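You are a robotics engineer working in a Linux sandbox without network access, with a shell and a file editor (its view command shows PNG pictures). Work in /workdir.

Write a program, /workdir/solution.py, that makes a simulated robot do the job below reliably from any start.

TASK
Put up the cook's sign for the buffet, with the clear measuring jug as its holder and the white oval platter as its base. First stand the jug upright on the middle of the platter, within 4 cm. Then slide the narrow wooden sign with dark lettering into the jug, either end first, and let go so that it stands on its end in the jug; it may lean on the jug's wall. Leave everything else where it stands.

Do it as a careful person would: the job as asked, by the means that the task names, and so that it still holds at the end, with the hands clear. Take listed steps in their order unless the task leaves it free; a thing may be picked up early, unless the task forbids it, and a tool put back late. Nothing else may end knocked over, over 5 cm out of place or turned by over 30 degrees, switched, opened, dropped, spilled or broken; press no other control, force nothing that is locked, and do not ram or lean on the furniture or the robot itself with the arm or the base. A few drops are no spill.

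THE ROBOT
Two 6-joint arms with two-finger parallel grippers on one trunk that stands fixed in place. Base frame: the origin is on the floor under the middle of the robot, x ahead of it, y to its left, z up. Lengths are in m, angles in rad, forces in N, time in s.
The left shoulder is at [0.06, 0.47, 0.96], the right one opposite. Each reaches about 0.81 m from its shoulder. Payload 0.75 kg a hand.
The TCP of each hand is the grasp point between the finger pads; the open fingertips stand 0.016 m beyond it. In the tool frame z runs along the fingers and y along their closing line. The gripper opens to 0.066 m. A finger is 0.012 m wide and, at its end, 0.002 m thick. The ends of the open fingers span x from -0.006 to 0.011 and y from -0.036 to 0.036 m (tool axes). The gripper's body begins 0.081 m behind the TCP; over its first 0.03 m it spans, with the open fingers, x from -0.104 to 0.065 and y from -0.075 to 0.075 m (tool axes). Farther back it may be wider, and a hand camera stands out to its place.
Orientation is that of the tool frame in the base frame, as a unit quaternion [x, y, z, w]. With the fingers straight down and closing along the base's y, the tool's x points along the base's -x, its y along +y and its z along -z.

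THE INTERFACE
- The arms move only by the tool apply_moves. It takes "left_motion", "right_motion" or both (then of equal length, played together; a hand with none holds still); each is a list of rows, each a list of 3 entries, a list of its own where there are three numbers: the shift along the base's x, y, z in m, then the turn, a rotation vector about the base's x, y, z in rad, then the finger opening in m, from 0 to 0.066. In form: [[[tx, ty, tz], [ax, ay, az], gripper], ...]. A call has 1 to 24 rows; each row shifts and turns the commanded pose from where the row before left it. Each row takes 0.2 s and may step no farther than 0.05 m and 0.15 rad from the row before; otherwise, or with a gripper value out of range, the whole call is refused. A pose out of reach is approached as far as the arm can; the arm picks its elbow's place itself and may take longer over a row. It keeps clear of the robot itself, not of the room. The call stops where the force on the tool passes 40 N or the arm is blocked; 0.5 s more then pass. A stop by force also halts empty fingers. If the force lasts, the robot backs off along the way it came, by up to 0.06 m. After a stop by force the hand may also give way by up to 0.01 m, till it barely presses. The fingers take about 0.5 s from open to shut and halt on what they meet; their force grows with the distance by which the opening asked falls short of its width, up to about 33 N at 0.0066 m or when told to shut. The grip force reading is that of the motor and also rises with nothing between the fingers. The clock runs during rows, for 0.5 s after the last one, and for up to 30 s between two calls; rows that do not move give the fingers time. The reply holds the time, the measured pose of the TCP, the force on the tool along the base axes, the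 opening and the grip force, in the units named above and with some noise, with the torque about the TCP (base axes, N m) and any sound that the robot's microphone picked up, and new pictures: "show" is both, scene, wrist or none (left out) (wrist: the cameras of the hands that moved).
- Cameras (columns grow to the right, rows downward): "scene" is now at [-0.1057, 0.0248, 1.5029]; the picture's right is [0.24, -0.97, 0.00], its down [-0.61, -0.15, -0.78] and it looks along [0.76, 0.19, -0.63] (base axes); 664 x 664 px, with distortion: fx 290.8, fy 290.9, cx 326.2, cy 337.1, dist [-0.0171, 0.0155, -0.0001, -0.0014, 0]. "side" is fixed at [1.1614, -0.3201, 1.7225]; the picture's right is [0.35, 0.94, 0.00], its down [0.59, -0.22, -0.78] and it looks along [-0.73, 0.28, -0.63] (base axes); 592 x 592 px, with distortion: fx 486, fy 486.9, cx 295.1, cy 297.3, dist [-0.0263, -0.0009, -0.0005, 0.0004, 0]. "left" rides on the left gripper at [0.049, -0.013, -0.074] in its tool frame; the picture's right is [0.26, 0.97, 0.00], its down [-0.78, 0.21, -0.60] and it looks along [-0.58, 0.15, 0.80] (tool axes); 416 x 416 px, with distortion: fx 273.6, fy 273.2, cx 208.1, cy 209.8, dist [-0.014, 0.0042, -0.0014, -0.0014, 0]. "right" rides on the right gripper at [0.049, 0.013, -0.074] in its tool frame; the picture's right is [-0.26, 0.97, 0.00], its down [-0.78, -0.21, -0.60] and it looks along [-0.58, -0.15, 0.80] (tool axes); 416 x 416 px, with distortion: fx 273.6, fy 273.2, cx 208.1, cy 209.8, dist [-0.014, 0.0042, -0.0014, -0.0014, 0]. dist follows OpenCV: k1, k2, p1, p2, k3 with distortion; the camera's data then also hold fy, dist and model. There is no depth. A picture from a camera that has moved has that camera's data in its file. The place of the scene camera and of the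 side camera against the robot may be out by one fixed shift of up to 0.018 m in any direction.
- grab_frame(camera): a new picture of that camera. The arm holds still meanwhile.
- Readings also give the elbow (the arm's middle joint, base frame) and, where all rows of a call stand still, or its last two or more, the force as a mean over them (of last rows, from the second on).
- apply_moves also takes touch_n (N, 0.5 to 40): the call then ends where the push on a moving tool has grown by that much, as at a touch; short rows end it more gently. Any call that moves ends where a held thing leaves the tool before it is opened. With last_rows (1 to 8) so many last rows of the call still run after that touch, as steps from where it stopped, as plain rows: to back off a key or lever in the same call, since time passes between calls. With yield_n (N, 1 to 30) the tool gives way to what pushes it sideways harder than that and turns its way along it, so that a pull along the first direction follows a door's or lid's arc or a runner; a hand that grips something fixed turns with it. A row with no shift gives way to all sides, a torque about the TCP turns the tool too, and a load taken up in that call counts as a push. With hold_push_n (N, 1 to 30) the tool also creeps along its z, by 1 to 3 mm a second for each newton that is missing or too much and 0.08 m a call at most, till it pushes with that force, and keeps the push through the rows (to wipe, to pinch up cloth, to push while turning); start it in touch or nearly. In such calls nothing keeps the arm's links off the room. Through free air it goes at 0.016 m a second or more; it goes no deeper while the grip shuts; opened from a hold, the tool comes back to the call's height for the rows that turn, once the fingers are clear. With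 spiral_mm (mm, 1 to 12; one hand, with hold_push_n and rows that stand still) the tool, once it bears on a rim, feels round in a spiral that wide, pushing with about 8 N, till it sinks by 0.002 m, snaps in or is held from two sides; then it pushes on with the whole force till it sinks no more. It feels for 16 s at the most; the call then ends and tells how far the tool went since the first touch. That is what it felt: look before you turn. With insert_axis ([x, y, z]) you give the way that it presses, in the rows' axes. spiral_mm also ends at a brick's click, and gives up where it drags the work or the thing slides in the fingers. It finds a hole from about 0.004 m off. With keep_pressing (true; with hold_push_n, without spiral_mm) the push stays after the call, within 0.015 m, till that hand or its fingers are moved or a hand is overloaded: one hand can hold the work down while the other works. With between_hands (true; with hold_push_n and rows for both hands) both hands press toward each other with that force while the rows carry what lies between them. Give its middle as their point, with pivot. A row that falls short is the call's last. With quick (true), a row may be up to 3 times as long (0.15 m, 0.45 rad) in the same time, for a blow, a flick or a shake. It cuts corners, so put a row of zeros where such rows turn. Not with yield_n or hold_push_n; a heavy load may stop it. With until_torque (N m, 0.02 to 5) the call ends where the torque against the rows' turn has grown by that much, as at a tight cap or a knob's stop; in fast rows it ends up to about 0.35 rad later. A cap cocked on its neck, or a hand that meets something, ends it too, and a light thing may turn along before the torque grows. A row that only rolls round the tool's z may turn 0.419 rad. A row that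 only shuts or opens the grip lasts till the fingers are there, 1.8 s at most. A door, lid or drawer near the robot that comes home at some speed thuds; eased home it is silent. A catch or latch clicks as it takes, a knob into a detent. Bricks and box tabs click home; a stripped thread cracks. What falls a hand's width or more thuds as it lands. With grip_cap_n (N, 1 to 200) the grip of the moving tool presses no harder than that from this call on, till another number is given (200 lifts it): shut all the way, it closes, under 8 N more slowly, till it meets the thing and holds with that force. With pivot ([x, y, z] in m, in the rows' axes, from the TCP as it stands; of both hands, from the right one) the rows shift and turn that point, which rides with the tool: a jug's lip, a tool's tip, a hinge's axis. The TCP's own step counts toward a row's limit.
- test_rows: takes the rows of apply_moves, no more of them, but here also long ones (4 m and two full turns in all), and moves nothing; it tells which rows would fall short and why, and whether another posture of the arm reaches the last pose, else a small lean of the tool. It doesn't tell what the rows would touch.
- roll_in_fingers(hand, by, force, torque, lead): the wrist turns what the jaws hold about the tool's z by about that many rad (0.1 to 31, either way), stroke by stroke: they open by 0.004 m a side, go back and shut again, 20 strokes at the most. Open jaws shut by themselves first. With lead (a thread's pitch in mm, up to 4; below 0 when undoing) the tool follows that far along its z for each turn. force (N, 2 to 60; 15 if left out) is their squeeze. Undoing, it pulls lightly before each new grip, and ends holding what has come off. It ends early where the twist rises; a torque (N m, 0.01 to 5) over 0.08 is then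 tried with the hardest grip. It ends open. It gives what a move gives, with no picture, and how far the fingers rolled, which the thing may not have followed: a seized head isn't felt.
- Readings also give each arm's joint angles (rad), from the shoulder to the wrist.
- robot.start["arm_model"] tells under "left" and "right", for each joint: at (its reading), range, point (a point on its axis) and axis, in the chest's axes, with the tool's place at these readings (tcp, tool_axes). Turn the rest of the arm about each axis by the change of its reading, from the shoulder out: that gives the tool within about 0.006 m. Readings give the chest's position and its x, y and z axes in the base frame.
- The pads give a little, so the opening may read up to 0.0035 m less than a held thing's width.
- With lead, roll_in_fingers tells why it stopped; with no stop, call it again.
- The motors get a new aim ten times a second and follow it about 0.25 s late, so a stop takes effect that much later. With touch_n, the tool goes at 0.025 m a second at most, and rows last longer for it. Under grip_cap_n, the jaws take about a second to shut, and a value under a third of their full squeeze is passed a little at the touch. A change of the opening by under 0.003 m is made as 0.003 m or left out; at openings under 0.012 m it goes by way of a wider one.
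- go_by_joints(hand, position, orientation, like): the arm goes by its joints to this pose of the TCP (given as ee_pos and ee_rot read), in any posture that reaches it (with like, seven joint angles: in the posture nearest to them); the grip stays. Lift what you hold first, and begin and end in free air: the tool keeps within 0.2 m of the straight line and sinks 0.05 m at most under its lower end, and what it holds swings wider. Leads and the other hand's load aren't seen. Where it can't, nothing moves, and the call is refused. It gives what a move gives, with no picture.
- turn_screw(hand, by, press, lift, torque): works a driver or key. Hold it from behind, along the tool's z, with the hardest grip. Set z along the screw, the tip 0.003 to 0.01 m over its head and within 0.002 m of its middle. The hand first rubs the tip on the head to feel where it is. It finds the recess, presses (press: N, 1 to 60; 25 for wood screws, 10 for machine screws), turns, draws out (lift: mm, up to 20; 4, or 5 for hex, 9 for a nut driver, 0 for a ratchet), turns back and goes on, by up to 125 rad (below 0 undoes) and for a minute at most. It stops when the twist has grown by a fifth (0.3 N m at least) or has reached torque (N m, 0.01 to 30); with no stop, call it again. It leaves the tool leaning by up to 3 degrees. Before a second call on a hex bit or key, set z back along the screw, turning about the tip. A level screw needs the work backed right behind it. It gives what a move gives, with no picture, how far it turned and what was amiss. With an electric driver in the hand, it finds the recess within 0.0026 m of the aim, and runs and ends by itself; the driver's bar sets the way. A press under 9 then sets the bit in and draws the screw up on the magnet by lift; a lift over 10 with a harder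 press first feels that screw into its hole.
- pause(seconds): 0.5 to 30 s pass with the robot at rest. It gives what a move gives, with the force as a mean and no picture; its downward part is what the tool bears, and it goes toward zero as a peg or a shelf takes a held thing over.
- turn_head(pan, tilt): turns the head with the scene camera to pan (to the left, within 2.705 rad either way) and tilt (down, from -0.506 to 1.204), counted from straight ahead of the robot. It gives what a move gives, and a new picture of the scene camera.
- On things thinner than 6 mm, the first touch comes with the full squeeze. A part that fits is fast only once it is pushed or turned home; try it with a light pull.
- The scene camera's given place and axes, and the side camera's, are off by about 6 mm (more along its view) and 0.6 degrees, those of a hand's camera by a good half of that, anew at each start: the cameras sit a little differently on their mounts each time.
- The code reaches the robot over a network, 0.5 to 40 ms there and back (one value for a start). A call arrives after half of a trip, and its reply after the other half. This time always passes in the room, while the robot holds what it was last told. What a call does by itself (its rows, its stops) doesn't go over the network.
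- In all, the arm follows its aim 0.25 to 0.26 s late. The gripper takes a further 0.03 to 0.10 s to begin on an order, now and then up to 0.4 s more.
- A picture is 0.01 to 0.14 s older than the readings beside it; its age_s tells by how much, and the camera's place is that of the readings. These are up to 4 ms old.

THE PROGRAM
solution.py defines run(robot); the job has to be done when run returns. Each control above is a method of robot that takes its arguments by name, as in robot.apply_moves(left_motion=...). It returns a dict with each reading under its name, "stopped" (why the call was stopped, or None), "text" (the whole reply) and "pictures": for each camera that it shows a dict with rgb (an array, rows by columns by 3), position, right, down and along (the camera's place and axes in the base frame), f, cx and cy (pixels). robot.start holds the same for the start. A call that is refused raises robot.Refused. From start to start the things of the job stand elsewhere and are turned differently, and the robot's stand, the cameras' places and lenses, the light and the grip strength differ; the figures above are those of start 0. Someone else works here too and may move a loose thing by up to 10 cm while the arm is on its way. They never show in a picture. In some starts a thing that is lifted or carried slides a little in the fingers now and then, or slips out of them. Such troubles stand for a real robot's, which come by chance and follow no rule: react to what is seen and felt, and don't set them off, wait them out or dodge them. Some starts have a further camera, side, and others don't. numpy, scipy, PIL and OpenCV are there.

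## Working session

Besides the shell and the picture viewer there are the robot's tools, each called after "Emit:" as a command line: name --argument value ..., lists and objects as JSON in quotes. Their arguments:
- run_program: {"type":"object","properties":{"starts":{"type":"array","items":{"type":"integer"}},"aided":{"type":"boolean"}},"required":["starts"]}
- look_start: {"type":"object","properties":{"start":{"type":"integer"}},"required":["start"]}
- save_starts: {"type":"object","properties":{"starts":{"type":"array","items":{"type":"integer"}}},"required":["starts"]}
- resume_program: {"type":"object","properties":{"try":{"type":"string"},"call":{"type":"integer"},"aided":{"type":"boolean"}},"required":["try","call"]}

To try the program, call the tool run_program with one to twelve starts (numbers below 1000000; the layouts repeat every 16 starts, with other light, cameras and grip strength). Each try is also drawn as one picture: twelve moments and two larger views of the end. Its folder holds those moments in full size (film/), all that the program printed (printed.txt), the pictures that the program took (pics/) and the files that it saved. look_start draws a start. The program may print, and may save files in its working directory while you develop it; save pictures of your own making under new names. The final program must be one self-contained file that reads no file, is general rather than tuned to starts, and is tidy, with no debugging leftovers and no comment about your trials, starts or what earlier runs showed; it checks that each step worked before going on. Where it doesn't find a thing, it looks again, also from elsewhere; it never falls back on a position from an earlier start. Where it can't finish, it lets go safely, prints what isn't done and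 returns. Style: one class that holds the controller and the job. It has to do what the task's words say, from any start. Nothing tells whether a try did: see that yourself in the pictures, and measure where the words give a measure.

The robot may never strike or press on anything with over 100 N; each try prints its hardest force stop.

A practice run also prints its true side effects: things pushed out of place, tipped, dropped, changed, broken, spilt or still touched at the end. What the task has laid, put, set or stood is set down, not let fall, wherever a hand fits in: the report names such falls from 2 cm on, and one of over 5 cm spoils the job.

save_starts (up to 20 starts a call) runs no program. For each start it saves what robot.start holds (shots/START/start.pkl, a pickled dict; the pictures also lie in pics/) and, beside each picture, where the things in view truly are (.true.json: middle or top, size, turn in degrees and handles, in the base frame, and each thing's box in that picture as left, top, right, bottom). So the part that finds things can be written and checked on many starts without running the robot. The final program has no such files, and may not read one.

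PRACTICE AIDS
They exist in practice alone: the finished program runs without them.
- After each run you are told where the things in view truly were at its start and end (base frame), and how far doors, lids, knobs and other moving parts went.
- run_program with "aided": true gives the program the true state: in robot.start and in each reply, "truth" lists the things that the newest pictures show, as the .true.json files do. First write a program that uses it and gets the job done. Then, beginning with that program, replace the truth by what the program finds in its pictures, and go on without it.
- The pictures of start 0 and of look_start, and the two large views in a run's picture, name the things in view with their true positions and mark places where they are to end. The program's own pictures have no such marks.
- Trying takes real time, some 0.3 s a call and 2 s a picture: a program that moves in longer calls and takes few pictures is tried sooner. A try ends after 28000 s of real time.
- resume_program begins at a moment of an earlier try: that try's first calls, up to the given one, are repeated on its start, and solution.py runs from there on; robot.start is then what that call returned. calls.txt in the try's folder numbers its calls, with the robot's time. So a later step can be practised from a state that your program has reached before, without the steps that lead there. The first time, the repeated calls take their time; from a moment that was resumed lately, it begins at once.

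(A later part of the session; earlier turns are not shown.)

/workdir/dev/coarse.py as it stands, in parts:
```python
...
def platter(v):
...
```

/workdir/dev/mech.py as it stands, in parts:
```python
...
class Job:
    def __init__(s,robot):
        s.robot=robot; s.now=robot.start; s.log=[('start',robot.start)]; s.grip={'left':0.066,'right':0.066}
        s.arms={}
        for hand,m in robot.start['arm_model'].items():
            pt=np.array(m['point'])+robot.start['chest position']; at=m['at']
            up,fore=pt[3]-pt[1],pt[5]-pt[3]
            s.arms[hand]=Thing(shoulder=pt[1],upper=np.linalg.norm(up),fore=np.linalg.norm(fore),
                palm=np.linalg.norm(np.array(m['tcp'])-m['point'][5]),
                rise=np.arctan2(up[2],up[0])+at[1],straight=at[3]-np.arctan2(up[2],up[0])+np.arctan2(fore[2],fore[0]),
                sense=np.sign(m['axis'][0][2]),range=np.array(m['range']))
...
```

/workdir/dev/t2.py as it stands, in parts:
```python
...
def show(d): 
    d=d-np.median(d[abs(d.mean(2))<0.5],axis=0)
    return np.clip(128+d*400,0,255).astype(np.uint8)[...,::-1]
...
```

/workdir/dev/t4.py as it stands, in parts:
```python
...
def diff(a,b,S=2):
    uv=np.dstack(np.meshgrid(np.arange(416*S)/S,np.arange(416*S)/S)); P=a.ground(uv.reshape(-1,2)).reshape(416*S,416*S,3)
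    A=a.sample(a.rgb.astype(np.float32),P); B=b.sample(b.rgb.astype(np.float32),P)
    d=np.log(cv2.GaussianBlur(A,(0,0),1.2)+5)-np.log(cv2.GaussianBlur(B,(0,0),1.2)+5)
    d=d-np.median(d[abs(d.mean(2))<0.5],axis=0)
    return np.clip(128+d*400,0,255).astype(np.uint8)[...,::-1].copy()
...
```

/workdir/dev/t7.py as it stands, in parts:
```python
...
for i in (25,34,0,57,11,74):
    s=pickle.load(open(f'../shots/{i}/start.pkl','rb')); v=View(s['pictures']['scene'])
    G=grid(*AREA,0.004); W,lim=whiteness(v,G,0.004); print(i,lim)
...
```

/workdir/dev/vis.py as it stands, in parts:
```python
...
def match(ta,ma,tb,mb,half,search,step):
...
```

View /tmp/a.png

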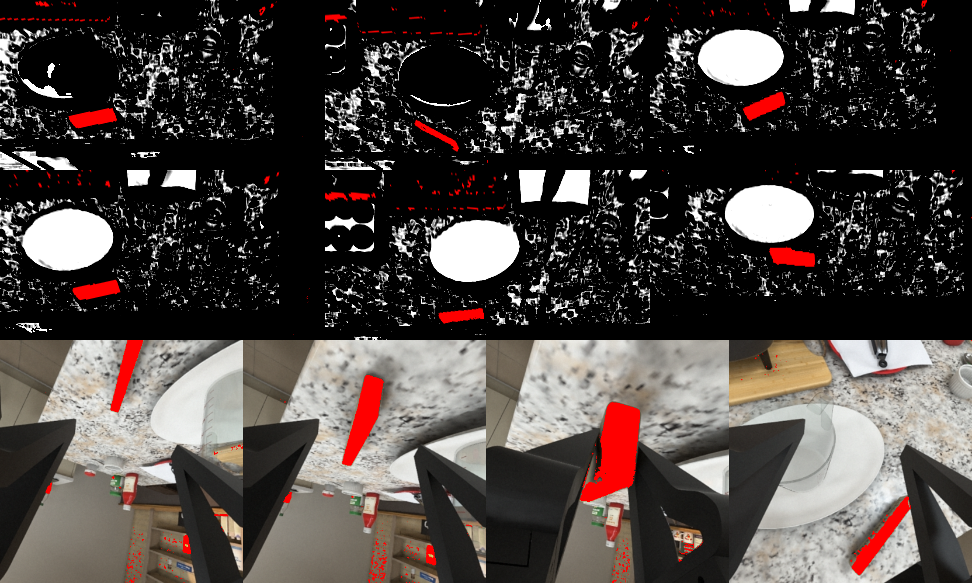

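```bash
cd /workdir/dev; cat > p0_head.py <<'E'
"""Stand the measuring jug on the middle of the platter, then stand the wooden sign in the jug.

The counter's speckles serve as a map: every picture is matched to the first scene picture, which
tells where its camera, and so the hand, truly is. The clear jug shows where two such pictures of
the same stretch of counter differ. It is carried by its rim; the sign is carried by one end.
"""
from itertools import product
from types import SimpleNamespace as Thing

import cv2
import numpy as np
from scipy.optimize import least_squares
from scipy.spatial.transform import Rotation

UP = np.array([0.0, 0.0, 1.0])
COUNTER = 0.91                              # height of the counter top
AREA = (0.16, 0.90, -0.70, 0.80)            # x and y limits of the counter that is looked at
OPEN = 0.066

PLATTER_AXES = np.array([0.18, 0.123])      # half length and half width
PLATTER_RIM, PLATTER_WELL = 0.028, 0.006    # heights over the counter
JUG_HEIGHT, JUG_FLOOR = 0.145, 0.007
JUG_FOOT, JUG_RIM = 0.047, 0.059            # outer radii
JUG_TAPER = (JUG_RIM - JUG_FOOT) / JUG_HEIGHT
JUG_SPOUT, JUG_HANDLE = 0.0715, 0.1015      # how far they stand out from the jug's axis
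SIGN_HALF = np.array([0.085, 0.010, 0.0225])    # half length, thickness and width
CORNERS = np.array(list(product((-1.0, 1.0), repeat=3)))


def turn(vector):
    return Rotation.from_rotvec(vector).as_matrix()


def turn_vector(matrix):
    return Rotation.from_matrix(matrix).as_rotvec()


def heading(angle):
    """Level unit vectors at these angles from the base's x."""
    return np.stack([np.cos(angle), np.sin(angle), np.zeros_like(angle, dtype=float)], axis=-1)


def azimuth(vector):
    return np.arctan2(vector[..., 1], vector[..., 0])


def apart(a, b):
    """Distance as seen from above."""
    return np.linalg.norm((a - b)[..., :2], axis=-1)


def leaning(direction, tilt):
    """Tool axes with the fingers leaning from straight down toward direction, camera on top."""
    ahead, c, s = heading(direction), np.cos(tilt), np.sin(tilt)
    return np.column_stack([c * ahead + s * UP, np.cross(ahead, UP), s * ahead - c * UP])


def grid(x0, x1, y0, y1, step, z=COUNTER):
    """Points of a level plane, x along the rows and y along the columns."""
    x, y = np.meshgrid(np.arange(x0, x1, step), np.arange(y0, y1, step), indexing="ij")
    return np.dstack([x, y, np.full(x.shape, z)])


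def grid_around(centre, half, step):
    return grid(centre[0] - half, centre[0] + half, centre[1] - half, centre[1] + half, step, centre[2])


def blur(image, sigma, weight=None):
    if weight is None:
        return cv2.GaussianBlur(image, (0, 0), sigma)
    return blur(image * weight, sigma) / np.maximum(blur(weight, sigma), 1e-3)


def morph(image, operation, size):
    return cv2.morphologyEx(image.astype(np.float32), operation, np.ones((size, size), np.uint8))


def lookup(image, columns, rows, outside=0.0):
    return cv2.remap(image, columns.astype(np.float32), rows.astype(np.float32), cv2.INTER_LINEAR,
                     borderValue=(outside,) * 4)


def peaks(score, points, count, spacing):
    """The best (score, point) pairs that lie at least spacing apart."""
    score, found = score.copy(), []
    for _ in range(count):
        index = np.unravel_index(score.argmax(), score.shape)
        found.append((float(score[index]), points[index].copy()))
        score[apart(points, points[index]) < spacing] = -np.inf
    return found

E
cat > p1_cam.py <<'E'
    # ---------------------------------------------------------------- cameras

    def new_view(self, picture):
        """A picture with its camera, its colours against the counter's, and where it is not hidden."""
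        axes = np.column_stack([picture["right"], picture["down"], picture["along"]])
        axes, place = Rotation.from_matrix(axes).as_matrix(), np.array(picture["position"], float)
        lens = np.array([[picture["f"], 0, picture["cx"]], [0, picture.get("fy", picture["f"]), picture["cy"]],
                         [0, 0, 1.0]])
        view = Thing(rgb=np.asarray(picture["rgb"], np.float32), p=place, R=axes, read_p=place, read_R=axes,
                     lens=lens, dist=np.array(picture.get("dist", np.zeros(5)), float), ties=None)
        colours = self.sample(view, view.rgb, grid(*AREA, 0.004)).reshape(-1, 3)
        low, high = colours.min(axis=1), colours.max(axis=1)
        colours = colours[(low > 0.75 * high) & (low > 110) & (high < 250)]
        white = 200.0
        if len(colours) > 100:
            white = np.median(colours[colours.sum(axis=1) >= np.median(colours.sum(axis=1))], axis=0)
        view.tone = np.log(blur(view.rgb, 0.6) / white + 0.02).astype(np.float32)
        red, green, blue = view.tone.transpose(2, 0, 1)
        olive = (green - blue > 0.2) & (red - green < 0.42 * (green - blue)) & (red - green > -0.04)
        olive &= (green > -2.3) & (green < -0.1)
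        view.olive = morph(morph(olive, cv2.MORPH_CLOSE, 3), cv2.MORPH_OPEN, 3)
        dark = morph((view.tone.max(axis=2) < -0.6) & (view.olive == 0), cv2.MORPH_OPEN, 7)
        view.clear = 1 - morph(dark, cv2.MORPH_DILATE, 3) * (1 - view.olive)
        return view

    @staticmethod
    def project(view, points, pose=None):
        place, axes = pose or (view.p, view.R)
        local = (points - place) @ axes
        depth = np.maximum(local[..., 2], 1e-3)
        x, y = np.clip(local[..., 0] / depth, -2, 2), np.clip(local[..., 1] / depth, -2, 2)
        k1, k2, p1, p2, k3 = view.dist
        r2 = x * x + y * y
        gain = 1 + r2 * (k1 + r2 * (k2 + r2 * k3))
        bent = np.stack([x * gain + 2 * p1 * x * y + p2 * (r2 + 2 * x * x),
                         y * gain + p1 * (r2 + 2 * y * y) + 2 * p2 * x * y], axis=-1)
        return bent * np.diag(view.lens)[:2] + view.lens[:2, 2]

    @staticmethod
    def rays(view, pixels):
        """Directions of these pixels in the camera's own axes."""
        flat = cv2.undistortPoints(np.asarray(pixels, float).reshape(-1, 1, 2), view.lens, view.dist)[:, 0]
        return np.column_stack([flat, np.ones(len(flat))])

    @staticmethod
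    def meet(origin, directions, z=COUNTER):
        """Where rays from origin meet the level plane at z."""
        return origin + directions * (z - origin[2]) / np.minimum(directions[..., 2:], -1e-3)

    def sample(self, view, image, points, outside=0.0):
        pixels = self.project(view, points)
        return lookup(image, pixels[..., 0], pixels[..., 1], outside)

    def flatten(self, view, image, points, step, outside=0.0):
        """Like sample, but smoothed to the spacing of the points."""
        spread = 0.4 * step * view.lens[0, 0] / (view.p[2] - COUNTER)
        return self.sample(view, blur(image, spread) if spread > 0.4 else image, points, outside)

    def speckles(self, view, points, step):
        """The counter's pattern as seen from above, and where it can be used."""
        steep = view.p[2] - COUNTER > 0.33 * np.linalg.norm(points - view.p, axis=2)
        usable = ((self.sample(view, view.clear * (1 - view.olive), points) > 0.99) & steep).astype(np.float32)
        grey = self.flatten(view, view.tone[..., 1].copy(), points, step)
        fine = 0.003 / step
        pattern = (blur(grey, fine, usable) - blur(grey, 4 * fine, usable)) * usable
        return pattern / np.sqrt(blur(pattern ** 2, 8 * fine, usable) + 0.02 ** 2), usable

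    def match_to_map(self, view, step, half, reach):
        """Points where patches of the view lie by its camera's pose, and where the map has them."""
        points = grid(*AREA, step)
        pattern, usable = self.speckles(view, points, step)
        chart = np.pad(self.speckles(self.map, points, step)[0], reach)
        whole = cv2.blur(usable, (2 * half + 1,) * 2, borderType=cv2.BORDER_CONSTANT) > 0.85
        whole[:half], whole[-half:], whole[:, :half], whole[:, -half:] = False, False, False, False
        stride = max(4, int(np.sqrt(whole.sum() / 400)))
        seen, mapped = [], []
        for i, j in np.argwhere(whole[::stride, ::stride]) * stride:
            patch = pattern[i - half:i + half + 1, j - half:j + half + 1]
            window = chart[i - half:i + half + 1 + 2 * reach, j - half:j + half + 1 + 2 * reach]
            fit = cv2.matchTemplate(window, patch, cv2.TM_CCORR_NORMED)
            a, b = np.unravel_index(fit.argmax(), fit.shape)
            if fit[a, b] > 0.5 and 0 < a < 2 * reach and 0 < b < 2 * reach:
                slope = np.array([fit[a + 1, b] - fit[a - 1, b], fit[a, b + 1] - fit[a, b - 1]])
                curve = 2 * fit[a, b] - np.array([fit[a + 1, b] + fit[a - 1, b], fit[a, b + 1] + fit[a, b - 1]])
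                shift = np.array([a, b]) - reach + slope / (2 * curve + 1e-6)
                seen.append(points[i, j])
                mapped.append(points[i, j] + np.append(shift * step, 0))
        return np.array(seen), np.array(mapped)

    def register(self, view):
        """Correct the view's pose so that its counter lies on the map's. False if they don't match."""
        first_p, first_R = view.p, view.R
        for step, half, reach, tolerance in ((0.003, 11, 30, 0.004), (0.002, 13, 8, 0.002), (0.002, 12, 3, 0.0015)):
            seen, mapped = self.match_to_map(view, step, half, reach)
            agree = cv2.findHomography(seen[:, :2], mapped[:, :2], cv2.RANSAC, tolerance)[1] if len(seen) > 20 else None
            if agree is None or agree.sum() < 20:
                break
            agree = agree.ravel() > 0
            rays, mapped = (seen[agree] - view.p) @ view.R, mapped[agree]

            def misfit(change):
                landed = self.meet(first_p + change[:3], rays @ (turn(change[3:]) @ first_R).T)
                return np.concatenate([(landed - mapped)[:, :2].ravel() / 0.002, change[:3] / 0.01, change[3:] / 0.07])

            change = least_squares(misfit, np.zeros(6), loss="soft_l1", x_scale=0.01).x
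            if np.linalg.norm(change[:3]) > 0.06 or np.linalg.norm(change[3:]) > 0.25:
                break
            view.p, view.R = first_p + change[:3], turn(change[3:]) @ first_R
        else:
            some = np.linspace(0, len(rays) - 1, 60).astype(int)
            view.ties = rays[some], self.project(self.map, mapped[some])
            return True
        view.p, view.R = first_p, first_R
        return False

    def adjust_map(self):
        """Refine the poses of the map's camera and of the first hand pictures together."""
        views = [self.map] + self.anchors

        def poses(changes):
            return [(v.read_p + c[:3], turn(c[3:]) @ v.read_R) for v, c in zip(views, changes.reshape(-1, 6))]

        def misfit(changes):
            map_pose, *hand_poses = poses(changes)
            parts = [changes / np.repeat([0.012, 0.008] + [0.008, 0.06] * len(hand_poses), 3)]
            for view, (place, axes) in zip(self.anchors, hand_poses):
                rays, pixels = view.ties
                parts.append((self.project(self.map, self.meet(place, rays @ axes.T), map_pose) - pixels).ravel() / 0.3)
            return np.concatenate(parts)

        now = np.concatenate([np.append(v.p - v.read_p, turn_vector(v.R @ v.read_R.T)) for v in views])
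        for view, pose in zip(views, poses(least_squares(misfit, now, loss="soft_l1", x_scale=0.01).x)):
            view.p, view.R = pose

    def scene_view(self):
        view = self.new_view(self.robot.grab_frame(camera="scene")["pictures"]["scene"])
        view.p = view.read_p + self.map.p - self.map.read_p
        view.R = view.read_R @ self.map.read_R.T @ self.map.R
        if np.linalg.norm(turn_vector(view.read_R @ self.map.read_R.T)) > 0.005:
            self.register(view)
        return view

    def hand_view(self, hand, picture=None):
        """A picture of that hand's camera; it also tells how far the hand is from its readings."""
        arm = self.arms[hand]
        view = self.new_view(picture or self.robot.grab_frame(camera=hand)["pictures"][hand])
        read_p, read_R = self.read_pose(hand)
        view.R = arm.skew @ view.read_R
        view.p = read_p + arm.shift + arm.skew @ (view.read_p - read_p)
        if self.register(view):
            if len(self.anchors) < 5:
                self.anchors.append(view)
                self.adjust_map()
            arm.skew = view.R @ view.read_R.T
            arm.shift = view.p + arm.skew @ (read_p - view.read_p) - read_p
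        return view

E
cat > p2_find.py <<'E'
    # ---------------------------------------------------------------- finding the things

    def find_platter(self, views):
        """The smooth white oval that these views show, or None."""
        step = 0.004
        points = grid(*AREA, step, COUNTER + PLATTER_RIM - 0.002)
        votes = np.zeros(points.shape[:2], np.float32)
        for view in views:
            tone = self.flatten(view, blur(view.tone, 0.5), points, step, -9.0)
            rough = morph(tone.mean(axis=2), cv2.MORPH_GRADIENT, 3)
            pale = (tone.min(axis=2) > -0.45) & (np.ptp(tone, axis=2) < 0.15)
            pale |= self.sample(view, view.rgb, points).min(axis=2) > 225
            if pale.sum() > 500:
                white = np.clip(1.5 - rough / max(0.3 * np.percentile(rough[pale], 75), 0.035), 0, 1) * pale
                votes += (2 * white - 1) * self.sample(view, view.clear * (1 - view.olive), points)
        votes = np.clip(votes, -1, 1)
        around, best = grid_around(np.zeros(3), 52.5 * step, step) + step / 2, None
        for yaw in np.arange(0, np.pi, np.pi / 36):
            radius = np.linalg.norm((around @ turn(yaw * UP))[..., :2] / (PLATTER_AXES - 0.005), axis=2)
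            inside, edge, beyond = radius < 1, (radius > 0.85) & (radius < 1), (radius >= 1) & (radius < 1.17)
            kernel = (inside / inside.sum() + edge / edge.sum() - 2 * beyond / beyond.sum()) / 4
            score = cv2.filter2D(votes, -1, kernel.astype(np.float32), borderType=cv2.BORDER_CONSTANT)
            score, at = peaks(score, points, 1, 0)[0]
            if best is None or score > best.score:
                best = Thing(at=np.array([at[0], at[1], COUNTER + PLATTER_WELL]), yaw=yaw, score=score)
        return best if best.score > 0.4 else None

    def guess_jugs(self, view):
        """Likely places of the jug in one far view: where the counter looks dimmed and greenish."""
        red, green, blue = view.tone.transpose(2, 0, 1)
        bright = morph(green, cv2.MORPH_DILATE, 3)
        shade = 0.5 * np.clip(bright, -0.35, 0.1) + 0.5 * np.clip(green, -0.5, 0.1)
        shade -= 1.5 * np.clip(green - 0.7 * red - 0.3 * blue, -0.05, 0.05)
        plain = ((bright > -0.5) & (np.ptp(view.tone, axis=2) < 0.25)).astype(np.float32)
        points = grid(*AREA, 0.008)
        away = heading(azimuth(points - view.p))
        across = np.cross(UP, away)

        def mean(image, sideways, heights=np.linspace(0, 0.09, 7), nearer=0.0):
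            spots = (points + s * (JUG_FOOT + JUG_TAPER * z) * across + z * UP - nearer * away
                     for s, z in product(sideways, heights))
            return np.mean([self.sample(view, image, spot, -0.4) for spot in spots], axis=0)

        inner, outer, middle = np.array([0.3, 0.6, 0.85]), np.array([1.2, 1.45, 1.7]), np.linspace(-0.7, 0.7, 6)
        left, right = (mean(shade, side * outer) - mean(shade, side * inner) for side in (1, -1))
        front = mean(shade, middle, (0, 0.01), 0.07) - mean(shade, middle, (0, 0.01, 0.02), 0.03)
        score = np.minimum(left, right) + (left + right) / 4 + 0.4 * np.clip(front, 0, 0.2) + mean(plain, middle) - 1
        return [at for _, at in peaks(score, points, 4, 0.1)]

    def glass_edges(self, view, others, near):
        """Edges that the view shows in front of the counter and the other views don't."""
        step = max(0.0012, 0.8 * (view.p[2] - COUNTER) / view.lens[0, 0])
        points = grid_around(self.meet(view.p, near + 0.1 * UP - view.p), 0.36, step)

        def flat(source):
            usable = self.sample(source, source.clear * (1 - source.olive), points) > 0.99
            return blur(self.flatten(source, source.tone @ np.float32([1.5, -0.8, 0.3]), points, step), 1.3), usable

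        own, own_usable = flat(view)
        total, weights = np.zeros(own.shape + (2,), np.float32), np.zeros_like(own)
        for other in others:
            behind, usable = flat(other)
            usable = morph(usable & own_usable, cv2.MORPH_ERODE, 7)
            slope = np.dstack(np.gradient(own - behind))
            power = (slope ** 2).sum(axis=2)
            noise = blur(np.minimum(power, 0.02 ** 2), 6, usable) + 0.001 ** 2
            weight = usable * 1e-6 / noise
            total += slope * (weight / np.sqrt(power + 2 * noise))[..., None]
            weights += weight
        return Thing(view=view, slope=total / (weights[..., None] + 1e-6), corner=points[0, 0], step=step)

    def darkening(self, edges, points, directions):
        """How clearly the view gets darker at these points of the jug, going in these directions."""
        cells = (self.meet(edges.view.p, points - edges.view.p) - edges.corner) / edges.step
        return -(lookup(edges.slope, cells[..., 1], cells[..., 0]) * directions[..., :2]).sum(axis=-1)

    def outline_score(self, edges, feet):
        """How well rim, sides and foot of a jug at each of these places lie on the edges."""
        out = heading(np.linspace(0, 2 * np.pi, 60, endpoint=False))
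        feet = feet.reshape(-1, 1, 3)
        camera = edges.view.p - feet
        cone = JUG_FOOT + JUG_TAPER * camera[..., 2]
        outer_face = (camera * out).sum(axis=-1) - cone
        rim = self.darkening(edges, feet + JUG_RIM * out + JUG_HEIGHT * UP, -out) * np.tanh(-outer_face / 0.015)
        foot = self.darkening(edges, feet + JUG_FOOT * out, -out) * (outer_face > 0)
        score = rim.sum(axis=1) + 0.5 * foot.sum(axis=1)
        grazing = cone / np.maximum(apart(camera, 0), cone)
        heights = np.linspace(0.01, 0.13, 12)[:, None]
        for side in (1, -1):
            normal = heading(azimuth(camera) + side * np.arccos(grazing))
            wall = feet + (JUG_FOOT + JUG_TAPER * heights + 0.0005) * normal + heights * UP
            score += self.darkening(edges, wall, -normal).sum(axis=1) * np.sqrt(1 - grazing[:, 0] ** 2)
        return score / 80

    def handle_score(self, edges, foot, yaws):
        """How well the handle and the spout, turned to each of these angles, lie on the edges."""
        out = heading(yaws)[:, None]
        across = np.cross(UP, out)
        bar = np.array([(0.066, 0.128), (0.074, 0.128), (0.082, 0.126), (0.089, 0.122), (0.094, 0.115)]
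                       + [(0.097, z) for z in np.linspace(0.105, 0.045, 7)])
        line = foot + bar[:, :1] * out + bar[:, 1:] * UP
        along = np.gradient(line, axis=1)
        thick = np.cross(along / np.linalg.norm(along, axis=-1, keepdims=True), across)
        normal = np.cross(along, line - edges.view.p)
        half = sum(size * np.tanh(8 * (normal * axis).sum(axis=-1) / np.linalg.norm(normal, axis=-1))[..., None] * axis
                   for size, axis in ((0.009, across), (0.004, thick)))
        normal = heading(azimuth(normal))
        handle = self.darkening(edges, line + half, -normal) + self.darkening(edges, line - half, normal)
        return handle.mean(axis=1) / 2

    def find_jug(self, view, others, near, half=0.13):
        """The upright jug within half of near as this view shows it, or None."""
        edges = self.glass_edges(view, others, near)
        at, score = near, 0.0
        for size, step in ((half, 0.002), (0.004, 0.0005)):
            feet = grid_around(self.resting(at), size, step).reshape(-1, 3)
            score, at = peaks(self.outline_score(edges, feet), feet, 1, 0)[0]
        return Thing(at=at, score=score, turns=self.handle_score(edges, at, np.radians(np.arange(0, 360, 3))))

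    def resting(self, point):
        """The spot of the counter or the platter under this point."""
        on_platter = self.platter is not None and self.platter_radius(point) < 0.8
        return np.array([point[0], point[1], COUNTER + PLATTER_WELL * on_platter])

    def platter_radius(self, points):
        """0 at the platter's middle and 1 at its edge."""
        local = (points - self.platter.at) @ turn(self.platter.yaw * UP)
        return np.linalg.norm(local[..., :2] / PLATTER_AXES, axis=-1)

    def sign_cover(self, view, at, axes, pixels, softness):
        """How far a sign at this pose covers each of the pixels, from 0 to 1."""
        corners = self.project(view, at + (CORNERS * SIGN_HALF) @ axes.T)
        hull = corners[cv2.convexHull(corners.astype(np.float32), returnPoints=False).ravel()]
        sides = np.roll(hull, -1, axis=0) - hull
        normals = sides[:, ::-1] * (1, -1) / (np.linalg.norm(sides, axis=1, keepdims=True) + 1e-9)
        outside = (pixels @ normals.T - (hull * normals).sum(axis=1)).max(axis=1)
        return 0.5 - 0.5 * np.tanh(outside / softness)

    def fit_sign(self, views, at, axes, leeway):
        """Shift and turn the sign, in its own axes and by about leeway, onto what the views show."""
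        change, leeway = np.zeros(6), np.array(leeway)

        def pose(values):
            return at + axes @ (values * leeway)[:3], axes @ turn((values * leeway)[3:])

        for coarseness in (0.012, 0.004, 0.001):
            patches = []
            for view in views:
                centre, now = pose(change)
                scale = view.lens[0, 0] / np.linalg.norm(centre - view.p)
                rows, columns = np.nonzero(view.clear)
                pixels = np.column_stack([columns, rows])
                margin = (0.008 + 2 * coarseness) * scale
                pixels = pixels[self.sign_cover(view, centre, now, pixels, margin) > 0.1]
                pixels = pixels[::len(pixels) // 1500 + 1]
                if len(pixels) > 50:
                    softness = max(1.0, coarseness * scale)
                    patches.append((view, pixels, softness, blur(view.olive, 0.8 * softness, view.clear)[tuple(pixels.T[::-1])]))

            def misfit(values):
                parts = [(self.sign_cover(view, *pose(values), pixels, softness) - olive) * 25 / np.sqrt(len(pixels))
                         for view, pixels, softness, olive in patches]
                return np.concatenate(parts + [0.5 * values])

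            change = least_squares(misfit, change + 1e-3, diff_step=None, max_nfev=20).x
        overlaps = []
        for view, pixels, _, olive in patches:
            cover = self.sign_cover(view, *pose(change), pixels, 1.0)
            if cover.sum() > 30:
                overlaps.append(np.minimum(cover, olive).sum() / np.maximum(cover, olive).sum())
        return Thing(at=pose(change)[0], R=pose(change)[1], score=min(overlaps, default=0.0), overlaps=overlaps)

    def find_sign(self, views):
        """The sign, on its edge or on its face, as all these views show it, or None."""
        fits = []
        for view in views:
            _, labels, stats, _ = cv2.connectedComponentsWithStats(view.olive.astype(np.uint8))
            for label in np.argsort(-stats[1:, cv2.CC_STAT_AREA])[:40] + 1:
                pixels = np.argwhere(labels == label)[::2, ::-1]
                spots = self.meet(view.p, self.rays(view, pixels) @ view.R.T, COUNTER + 0.025)
                centre = spots.mean(axis=0)
                if len(spots) < 40 or not (AREA[0] < centre[0] < AREA[1] and AREA[2] < centre[1] < AREA[3]):
                    continue
                spread, directions = np.linalg.eigh(np.cov(spots[:, :2].T))
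                if not (0.02 ** 2 < spread[1] < 0.08 ** 2 and spread[0] > 0.003 ** 2):
                    continue
                along = turn(azimuth(directions[:, 1]) * UP)
                for axes, half, leeway in ((along, SIGN_HALF[2], (0.05, 0.05, 0.004, 0.02, 0.03, 0.4)),
                                           (along @ turn([np.pi / 2, 0, 0]), SIGN_HALF[1], (0.05, 0.006, 0.05, 0.05, 0.4, 0.08))):
                    fits.append(self.fit_sign(views, self.resting(centre) + half * UP, axes, leeway))
        best = max(fits, key=lambda fit: fit.score, default=None)
        return best if best is not None and best.score > 0.6 else None

E
cat > offline.py <<'E'
import pickle, json, sys, time
src=open('p0_head.py').read()+'\nclass Eye:\n'+open('p1_cam.py').read()+open('p2_find.py').read()
exec(src)
np.set_printoptions(precision=3,suppress=True,linewidth=200)
E
cat > t8.py <<'E'
exec(open('offline.py').read())
E=[]
for i in range(76):
    s=pickle.load(open(f'../shots/{i}/start.pkl','rb')); e=Eye(); e.platter=None
    T={o['name']:o for o in json.load(open(f'../shots/{i}/pics/000_scene.true.json'))['things']}
    t0=time.time(); e.map=v=e.new_view(s['pictures']['scene']); e.anchors=[]
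    ok=[]
    for h in ('left','right'):
        w=e.new_view(s['pictures'][h]); ok.append(e.register(w))
        if ok[-1]: e.anchors.append(w); e.adjust_map()
    t1=time.time(); e.platter=pl=e.find_platter([v]); t2=time.time(); g=e.guess_jugs(v); t3=time.time(); sg=e.find_sign([v]); t4=time.time()
    j=T['measuring jug']; c=np.array(j['centre'])-0.015*heading(np.radians(j['yaw']))
    if pl is None or sg is None: print(i,'MISSING',pl,sg); continue
    row=np.r_[(g[0]-c)[:2]*1e3,(pl.at-T['serving platter']['centre'])[:2]*1e3,pl.score,(sg.at-T['wooden sign']['centre'])*1e3,(np.degrees(azimuth(sg.R[:,0]))-T['wooden sign']['yaw']+90)%180-90,abs(sg.R[2,2]),sg.score]
    E.append(row)
    if i<6 or row[9]<0.9 or abs(row[[0,1]]).max()>30 or not all(ok): print(i,ok,row.round(2),[np.degrees(turn_vector(w.R@w.read_R.T)).round(1) for w in e.anchors])
E=np.array(E); print(np.diff([t0,t1,t2,t3,t4])); print('mean',E.mean(0)); print('std',E.std(0)); print('min',E.min(0)); print('max',E.max(0))
E
python3 t8.py
```

```text
0 [True, True] [-16.83   7.11  -8.     4.     0.73  17.55  11.14 -20.33  -0.84   0.13   0.94] [array([-1.1, -0.2,  0.6]), array([ 1.2,  2. , -0.4])]
1 [True, True] [ -6.58   4.87   0.     0.     0.75  17.15  12.86 -19.82   3.87   0.19   0.94] [array([4.5, 2.2, 0. ]), array([ 0.2,  1.5, -0.6])]
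2 [True, True] [-12.38  -0.     0.     0.     0.84  14.07   5.79 -12.32  -2.4    0.98   0.77] [array([ 1.5, -0.5, -0.6]), array([-0.4, -1.2, -0.2])]
3 [True, True] [  0.16  -8.32   4.    -1.     0.73  21.19   2.83 -23.13   4.46   0.25   0.93] [array([-0.1, -0.8, -4.3]), array([-2.9, -0.8, -1.8])]
4 [True, True] [-15.9    1.7   -3.     0.     0.75  21.15   4.88 -26.74   6.86   0.34   0.92] [array([ 3.3, -2.3, -1. ]), array([-1.8, -1. , -0.8])]
5 [True, True] [ -4.81   3.63  10.    -8.     0.71  24.44   4.37 -21.87  -2.36   0.28   0.94] [array([-0.6,  1.7, -0.1]), array([ 0.3,  1.6, -2.4])]
8 [True, True] [  6.97   5.98   4.     1.     0.77  24.08  10.51 -23.08  -4.12   0.26   0.93] [array([-0.4, -3.1,  2.2]), array([-4.8,  1. ,  0.7])]
9 [True, True] [  0.83 -10.42  -2.    -1.     0.78  18.6    6.68 -23.51   7.32   0.18   0.94] [array([-6.4,  1.1,  2.3]), array([-0.7, -0.8, -5. ])]
10 [True, True] [-13.73   2.14   5.     0.     0.74  25.31   3.09 -21.58   7.36   0.09   0.91] [array([ 0.5, -2. , -1.1]), array([1.6, 2. , 2.2])]
11 [True, True] [ -6.81   7.63  -1.     3.     0.8   19.92   9.04 -27.41   4.69   0.48   0.91] [array([1.4, 1. , 0.6]), array([3.4, 1.5, 3.4])]
13 [True, True] [ -8.6    0.77   2.     3.     0.83  28.41   7.22 -33.4    7.14   0.41   0.89] [array([-2.8, -0.1, -1. ]), array([ 2.3, -1.4,  1.5])]
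14 [True, True] [ -0.94   5.69   6.     2.     0.85  30.91  11.49 -32.07   9.77   0.41   0.89] [array([-0.9,  0.1,  1.6]), array([-1.1, -0.5,  1.7])]
15 [True, True] [ -2.39   1.34   1.     1.     0.76  20.26  10.8  -23.42  -0.51   0.3    0.92] [array([1.4, 1.2, 0.2]), array([-0.4, -0.7,  1.4])]
16 [True, True] [-16.83  -0.89  -4.    -4.     0.79  14.39   3.54 -17.59  -1.95   0.15   0.95] [array([-0.9,  0.2, -0.1]), array([ 1.1,  2. , -1.4])]
17 [True, True] [ -6.58   4.87 -12.     4.     0.73  14.75  15.42 -21.61   5.24   0.2    0.93] [array([4.8, 2.6, 0.5]), array([ 0.4,  1.3, -0.4])]
19 [True, True] [  0.16  -8.32   4.    -9.     0.7   20.09   0.83 -20.81   3.34   0.15   0.95] [array([-0. , -1.4, -4.1]), array([-2.7, -1. , -2.1])]
20 [True, True] [ -7.9    1.7    5.     0.     0.74  26.39   5.14 -25.54   6.65   0.3    0.92] [array([ 4.1, -1.9, -0.9]), array([-1.3, -1.4, -0.6])]
21 [True, True] [ -4.81   3.63  -2.     4.     0.75  15.51   7.45 -21.05  -1.86   0.27   0.94] [array([-0.8,  1.8,  0.2]), array([ 0.9,  1.5, -1.8])]
24 [True, True] [  6.97  -2.02   4.    -3.     0.79  25.14   8.45 -24.76  -5.01   0.3    0.92] [array([-1.1, -2.5,  1.5]), array([-4.9,  1. ,  0.5])]
25 [True, True] [ -7.17  -2.42  -2.     3.     0.8   21.34   9.26 -25.83   6.16   0.21   0.93] [array([-6.6,  0.8,  2.2]), array([-0.9, -0.7, -4.8])]
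26 [True, True] [ -5.73  -5.86   1.     0.     0.76  17.94   4.05 -19.72   9.56   0.08   0.91] [array([ 0.4, -1.8, -0.9]), array([1.3, 1.9, 2.1])]
27 [True, True] [-14.81   7.63  -1.     3.     0.82  17.82   7.95 -23.55   3.5    0.48   0.9 ] [array([1.8, 1.3, 0. ]), array([3.9, 1.1, 2.7])]
29 [True, True] [ -8.6    0.77   6.    -5.     0.84  28.36   2.25 -30.45   8.77   0.44   0.87] [array([-2.9, -0.4, -1.4]), array([ 2.7, -1.8,  1.5])]
30 [True, True] [ -0.94   5.69   6.     2.     0.84  35.14  11.2  -34.86   8.97   0.39   0.9 ] [array([-1.3,  0.2,  1.3]), array([ 0. , -0.1,  1.5])]
31 [True, True] [-10.39   9.34  -3.     1.     0.76  17.35   8.51 -22.98   1.19   0.4    0.92] [array([1.1, 1.5, 0.7]), array([-0.3, -0.8,  1.8])]
32 [True, True] [ -0.83   7.11  -4.     0.     0.76  16.09   8.47 -17.54   0.29   0.13   0.95] [array([-1.2, -0.4,  0.5]), array([ 1.2,  1.9, -0.7])]
33 [True, True] [ -6.58   4.87  -4.     0.     0.75  19.12  16.12 -24.58   5.54   0.2    0.93] [array([ 4.5,  2.6, -0.7]), array([ 0.7,  1.9, -0.7])]
35 [True, True] [  0.16  -8.32   0.    -1.     0.72  22.72   0.89 -22.25   3.67   0.22   0.93] [array([ 0.2, -2.1, -4.7]), array([-3.5, -1.4, -2.7])]
36 [True, True] [-15.9    9.7   -3.     4.     0.81  14.29   8.59 -23.15   7.64   0.33   0.93] [array([ 3.9, -1.9, -0.5]), array([-1.1, -1.2,  0.1])]
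37 [True, True] [ -4.81   3.63  -2.     4.     0.75  17.12   9.67 -22.14  -0.79   0.27   0.93] [array([-0.5,  1.6,  0.8]), array([ 0.8,  1.1, -1.4])]
40 [True, True] [ -1.03  -2.02   0.     1.     0.82  13.93   9.08 -21.92  -2.72   0.29   0.93] [array([-1. , -2.9,  1.6]), array([-4.7,  0.9,  1.1])]
41 [True, True] [  0.83 -10.42   2.    -5.     0.77  23.13   5.89 -24.78   7.11   0.19   0.93] [array([-6.4,  1.2,  1.7]), array([-0.6,  0.1, -4.9])]
42 [True, True] [  2.27  -5.86   5.     4.     0.79  21.69   5.5  -19.17  10.99   0.06   0.91] [array([ 0.9, -1.6, -1.1]), array([1.5, 2. , 1.9])]
43 [True, True] [ -6.81   7.63  -1.    -1.     0.8   17.04   5.07 -22.91   4.73   0.45   0.92] [array([1.3, 1. , 0.4]), array([3.7, 1.2, 3.2])]
45 [True, True] [ -8.6    0.77   6.    -1.     0.82  29.29   7.33 -31.71  11.64   0.42   0.9 ] [array([-2.4, -0.4, -1.2]), array([ 2.3, -1.5,  1. ])]
46 [True, True] [ -8.94   5.69   2.     2.     0.83  32.64   9.61 -33.59  10.13   0.33   0.9 ] [array([-1.4,  0. ,  2. ]), array([ 0.1, -0.9,  1.7])]
47 [True, True] [-10.39   9.34   1.     5.     0.74  21.44  10.48 -21.86   1.55   0.31   0.93] [array([1.1, 1.5, 0.9]), array([-0.6, -0.7,  2.2])]
48 [True, True] [-16.83  -0.89  -4.    -4.     0.7   22.97   4.62 -21.9   -2.06   0.15   0.94] [array([-0.5, -0.3, -0.2]), array([ 1.3,  1.3, -0.9])]
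49 [True, True] [ -6.58   4.87  -4.     0.     0.75  15.69  10.45 -19.38   4.1    0.15   0.94] [array([4.2, 2.7, 0.1]), array([ 0.2,  1.8, -0.9])]
50 [True, True] [-12.38  -0.     0.     0.     0.83  25.25  13.   -24.01  -3.19   0.85   0.81] [array([ 1.1, -0.5, -0.6]), array([-0.9, -0.5, -0.1])]
51 [True, True] [  0.16  -8.32   4.    -1.     0.8   17.94  -0.37 -17.24   3.19   0.15   0.94] [array([ 0. , -1.5, -4.6]), array([-4. , -0.8, -2.4])]
52 [True, True] [ -7.9    1.7    5.     4.     0.81  22.47   8.72 -22.6   10.27   0.25   0.94] [array([ 3.7, -1.9, -1.1]), array([-1.4, -1.1, -1. ])]
53 [True, True] [-12.81   3.63  -2.     4.     0.75  14.56  12.15 -23.64  -1.07   0.31   0.93] [array([-0.1,  2.3, -0.1]), array([ 1.1,  1.5, -2.1])]
56 [True, True] [  6.97  -2.02   8.     1.     0.83  17.2    6.79 -16.41  -4.64   0.21   0.95] [array([-1.4, -2.7,  1.4]), array([-5. ,  0.6,  0. ])]
57 [True, True] [ -7.17  -2.42 -10.     3.     0.74  15.84   9.58 -25.94   5.5    0.23   0.92] [array([-6.8,  1.2,  2.3]), array([-1., -1., -4.])]
58 [True, True] [  2.27   2.14   9.     0.     0.73  27.48   5.56 -21.74   7.35   0.05   0.92] [array([ 0.1, -2.3, -0.9]), array([1.6, 1.6, 2.2])]
59 [True, True] [ -6.81   7.63  -1.     3.     0.79  18.71   9.55 -22.94   5.43   0.39   0.92] [array([1.7, 1.1, 0.3]), array([3.5, 1.1, 2.6])]
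61 [True, True] [ -8.6    0.77   2.    -9.     0.81  26.5    0.56 -32.99   6.37   0.47   0.88] [array([-2.7, -0.3, -1.4]), array([ 2.1, -1.7,  1.9])]
63 [True, True] [ -2.39   9.34   5.     1.     0.77  22.06  11.72 -20.7    0.53   0.3    0.93] [array([ 1.3,  0.8, -0.2]), array([-0.3, -1. ,  1.5])]
64 [True, True] [  7.17   7.11   4.     4.     0.81  20.35   8.77 -18.19  -1.35   0.14   0.94] [array([-0.8, -0.2,  0.6]), array([ 1.4,  2. , -0.5])]
65 [True, True] [  1.42   4.87   4.     0.     0.79  20.42  10.89 -20.1    5.13   0.15   0.94] [array([4. , 2.3, 0.1]), array([ 0.1,  2. , -0.9])]
67 [True, True] [  0.16  -8.32  -8.    -5.     0.7   20.94   2.61 -20.33   4.19   0.22   0.93] [array([ 0.1, -0.9, -4.5]), array([-2.6, -0.7, -2.3])]
68 [True, True] [ -7.9    1.7    5.     0.     0.81  20.31   2.3  -22.34   7.58   0.26   0.93] [array([ 3.8, -1.8, -0.8]), array([-1.3, -0.9, -1.2])]
69 [True, True] [-12.81   3.63   2.     0.     0.76  15.51   7.32 -20.53  -1.77   0.25   0.94] [array([-0.8,  1.9,  0. ]), array([ 0.8,  1.3, -2.4])]
72 [True, True] [  6.97  -2.02   4.    -3.     0.8   19.05   5.71 -19.06  -0.58   0.25   0.93] [array([-0.7, -3. ,  1.9]), array([-5.1,  0.6,  0.6])]
73 [True, True] [ -7.17  -2.42  -6.    -1.     0.73  21.5   11.58 -28.49   7.19   0.23   0.93] [array([-7.3,  1.8,  1.6]), array([-0.2, -0.1, -4.7])]
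74 [True, True] [-13.73   2.14   5.    -8.     0.69  25.09   3.72 -24.11   7.14   0.11   0.92] [array([ 0.4, -1.8, -0.4]), array([1.6, 1.6, 2.5])]
75 [True, True] [ -6.81   7.63  -1.     3.     0.79  14.72   6.77 -20.22   5.02   0.42   0.92] [array([2.1, 1.1, 0.3]), array([3.8, 1.5, 2.7])]
[1.071 0.234 0.142 0.728]
mean [ -5.582   1.573   0.5     0.105   0.776  24.119  15.006 -20.068   2.69    0.451   0.906]
std [ 6.951  5.404  4.775  3.497  0.046 50.231 68.016  7.027  6.077  0.334  0.049]
min [-17.393 -10.42  -12.     -9.      0.639   0.925  -0.372 -34.857  -5.006   0.054   0.752]
max [ 13.147  12.037  12.      7.      0.865 455.502 603.144   2.173  36.469   1.      0.959]
```

```bash
cd /workdir/dev; rm -f /tmp/a.png; cat > t9.py <<'E'
exec(open('offline.py').read())
def over(e,v,at,R,col,im,c,S,h):
    cs=e.project(v,at+(CORNERS*SIGN_HALF)@R.T); cs=((cs-c+h-0.5+0.5)*S-0.5)
    cv2.polylines(im,[cv2.convexHull(cs.astype(np.int32))],True,col,1)
tiles=[]
for i in (0,13,2,7):
    s=pickle.load(open(f'../shots/{i}/start.pkl','rb')); e=Eye(); e.platter=None
    T={o['name']:o for o in json.load(open(f'../shots/{i}/pics/000_scene.true.json'))['things']}
    e.map=v=e.new_view(s['pictures']['scene']); e.anchors=[]
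    for h in ('left','right'):
        w=e.new_view(s['pictures'][h])
        if e.register(w): e.anchors.append(w); e.adjust_map()
    sg=e.find_sign([v]); at=np.array(T['wooden sign']['centre']); R=turn(np.radians(T['wooden sign']['yaw'])*UP)
    c=e.project(v,at).round(); h=48; S=4; col=[]
    for img in (v.rgb[...,::-1].astype(np.uint8),(np.dstack([v.clear*0.3,v.olive,v.olive])*255).astype(np.uint8)):
        im=cv2.resize(img[int(c[1])-h:int(c[1])+h,int(c[0])-h:int(c[0])+h],None,fx=S,fy=S,interpolation=cv2.INTER_NEAREST)
        over(e,v,at,R,(0,0,255),im,c,S,h); over(e,v,sg.at,sg.R,(255,0,0),im,c,S,h); col.append(im[70:-70])
    tiles.append(np.vstack(col))
cv2.imwrite('/tmp/a.png',np.hstack(tiles))
E
python3 t9.py
```

```text
(no output)
```

View /tmp/a.png

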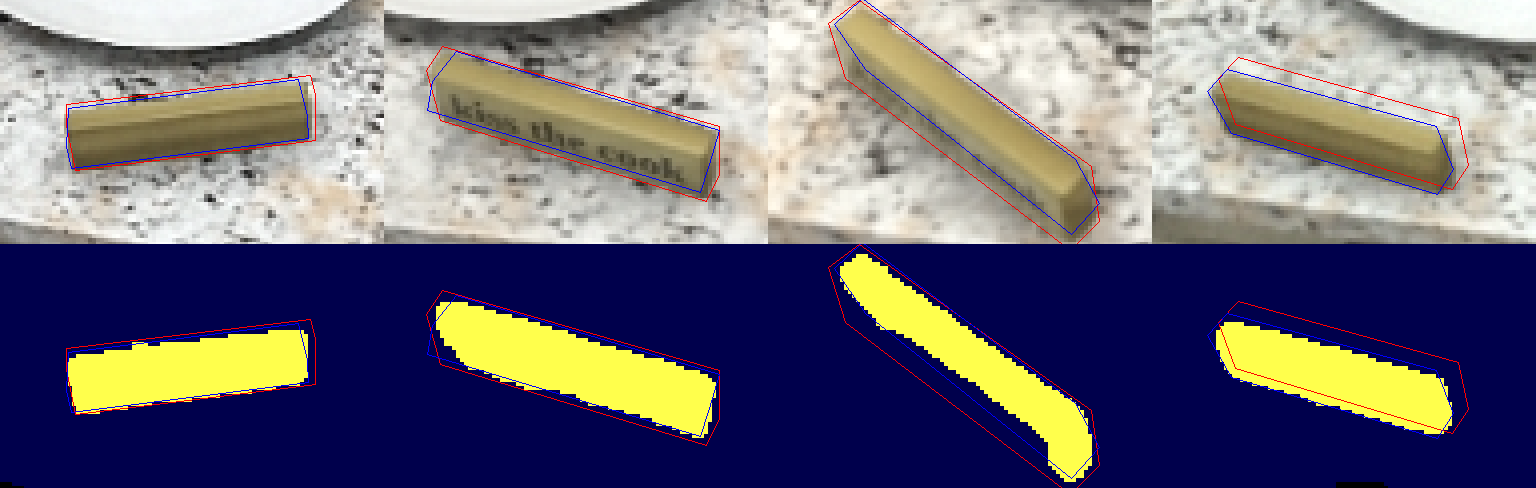

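```bash
cd /workdir/dev; python3 - <<'E'
s=open('p1_cam.py').read()
s=s.replace("""        olive &= (green > -2.3) & (green < -0.1)
""","""        olive &= (green > -2.3) & (green < -0.03)
""")
s=s.replace("""        view.clear = 1 - morph(dark, cv2.MORPH_DILATE, 3) * (1 - view.olive)
""","""        lettered = morph((green < -0.4) & (green - blue > 0.07) & (red - green < 0.1), cv2.MORPH_OPEN, 3)
        view.clear = 1 - np.maximum(morph(dark, cv2.MORPH_DILATE, 3), lettered) * (1 - view.olive)
""")
open('p1_cam.py','w').write(s)
s=open('p2_find.py').read()
s=s.replace("at + (CORNERS * SIGN_HALF) @ axes.T)\n        hull","at + (CORNERS * (SIGN_HALF - 0.001)) @ axes.T)\n        hull")
s=s.replace("return 0.5 - 0.5 * np.tanh(outside / softness)","return 0.5 - 0.5 * np.tanh((outside + 0.4) / softness)")
s=s.replace("parts + [0.5 * values]","parts + [2 * values]").replace(", diff_step=None","")
s=s.replace("margin = (0.008 + 2 * coarseness) * scale","margin = (0.012 + 2 * coarseness) * scale")
s=s.replace("(0.05, 0.05, 0.004, 0.02, 0.03, 0.4)","(0.1, 0.1, 0.003, 0.02, 0.03, 1.0)").replace("(0.05, 0.006, 0.05, 0.05, 0.4, 0.08)","(0.1, 0.003, 0.1, 0.03, 1.0, 0.04)")
open('p2_find.py','w').write(s)
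s=open('t8.py').read()
s=s.replace("if i<6 or row[9]<0.9 or abs(row[[0,1]]).max()>30 or not all(ok): print(i,ok,row.round(2),[np.degrees(turn_vector(w.R@w.read_R.T)).round(1) for w in e.anchors])","if (row[9]<0.9 or abs(row[[0,1,5,6]]).max()>25 or not all(ok)) and (n:=n+1)<12: print(i,ok,row.round(2))").replace("E=[]","E=[];n=0")
open('t8.py','w').write(s)
E
python3 t8.py
```

```text
33 [True, True] [ -6.58   4.87 -12.    -4.     0.71   5.75   7.35 -12.1   -1.19   0.     0.92]
48 [True, True] [ -0.83  -0.89  -8.   -12.     0.69  11.9   -0.3  -11.9   -0.81   0.     0.94]
[0.998 0.225 0.14  0.872]
mean [-5.793  1.994  0.079 -0.632  0.77  -1.211 -0.555  0.056 -0.374  0.974  0.949]
std [7.164 5.712 5.486 4.032 0.051 3.047 2.847 1.986 0.526 0.16  0.022]
min [-24.828 -10.42  -12.    -12.      0.633 -10.198  -6.823 -12.1    -1.777   0.001   0.862]
max [10.274 12.037 12.     5.     0.875 11.896  7.346  0.697  0.747  1.     0.97 ]
```

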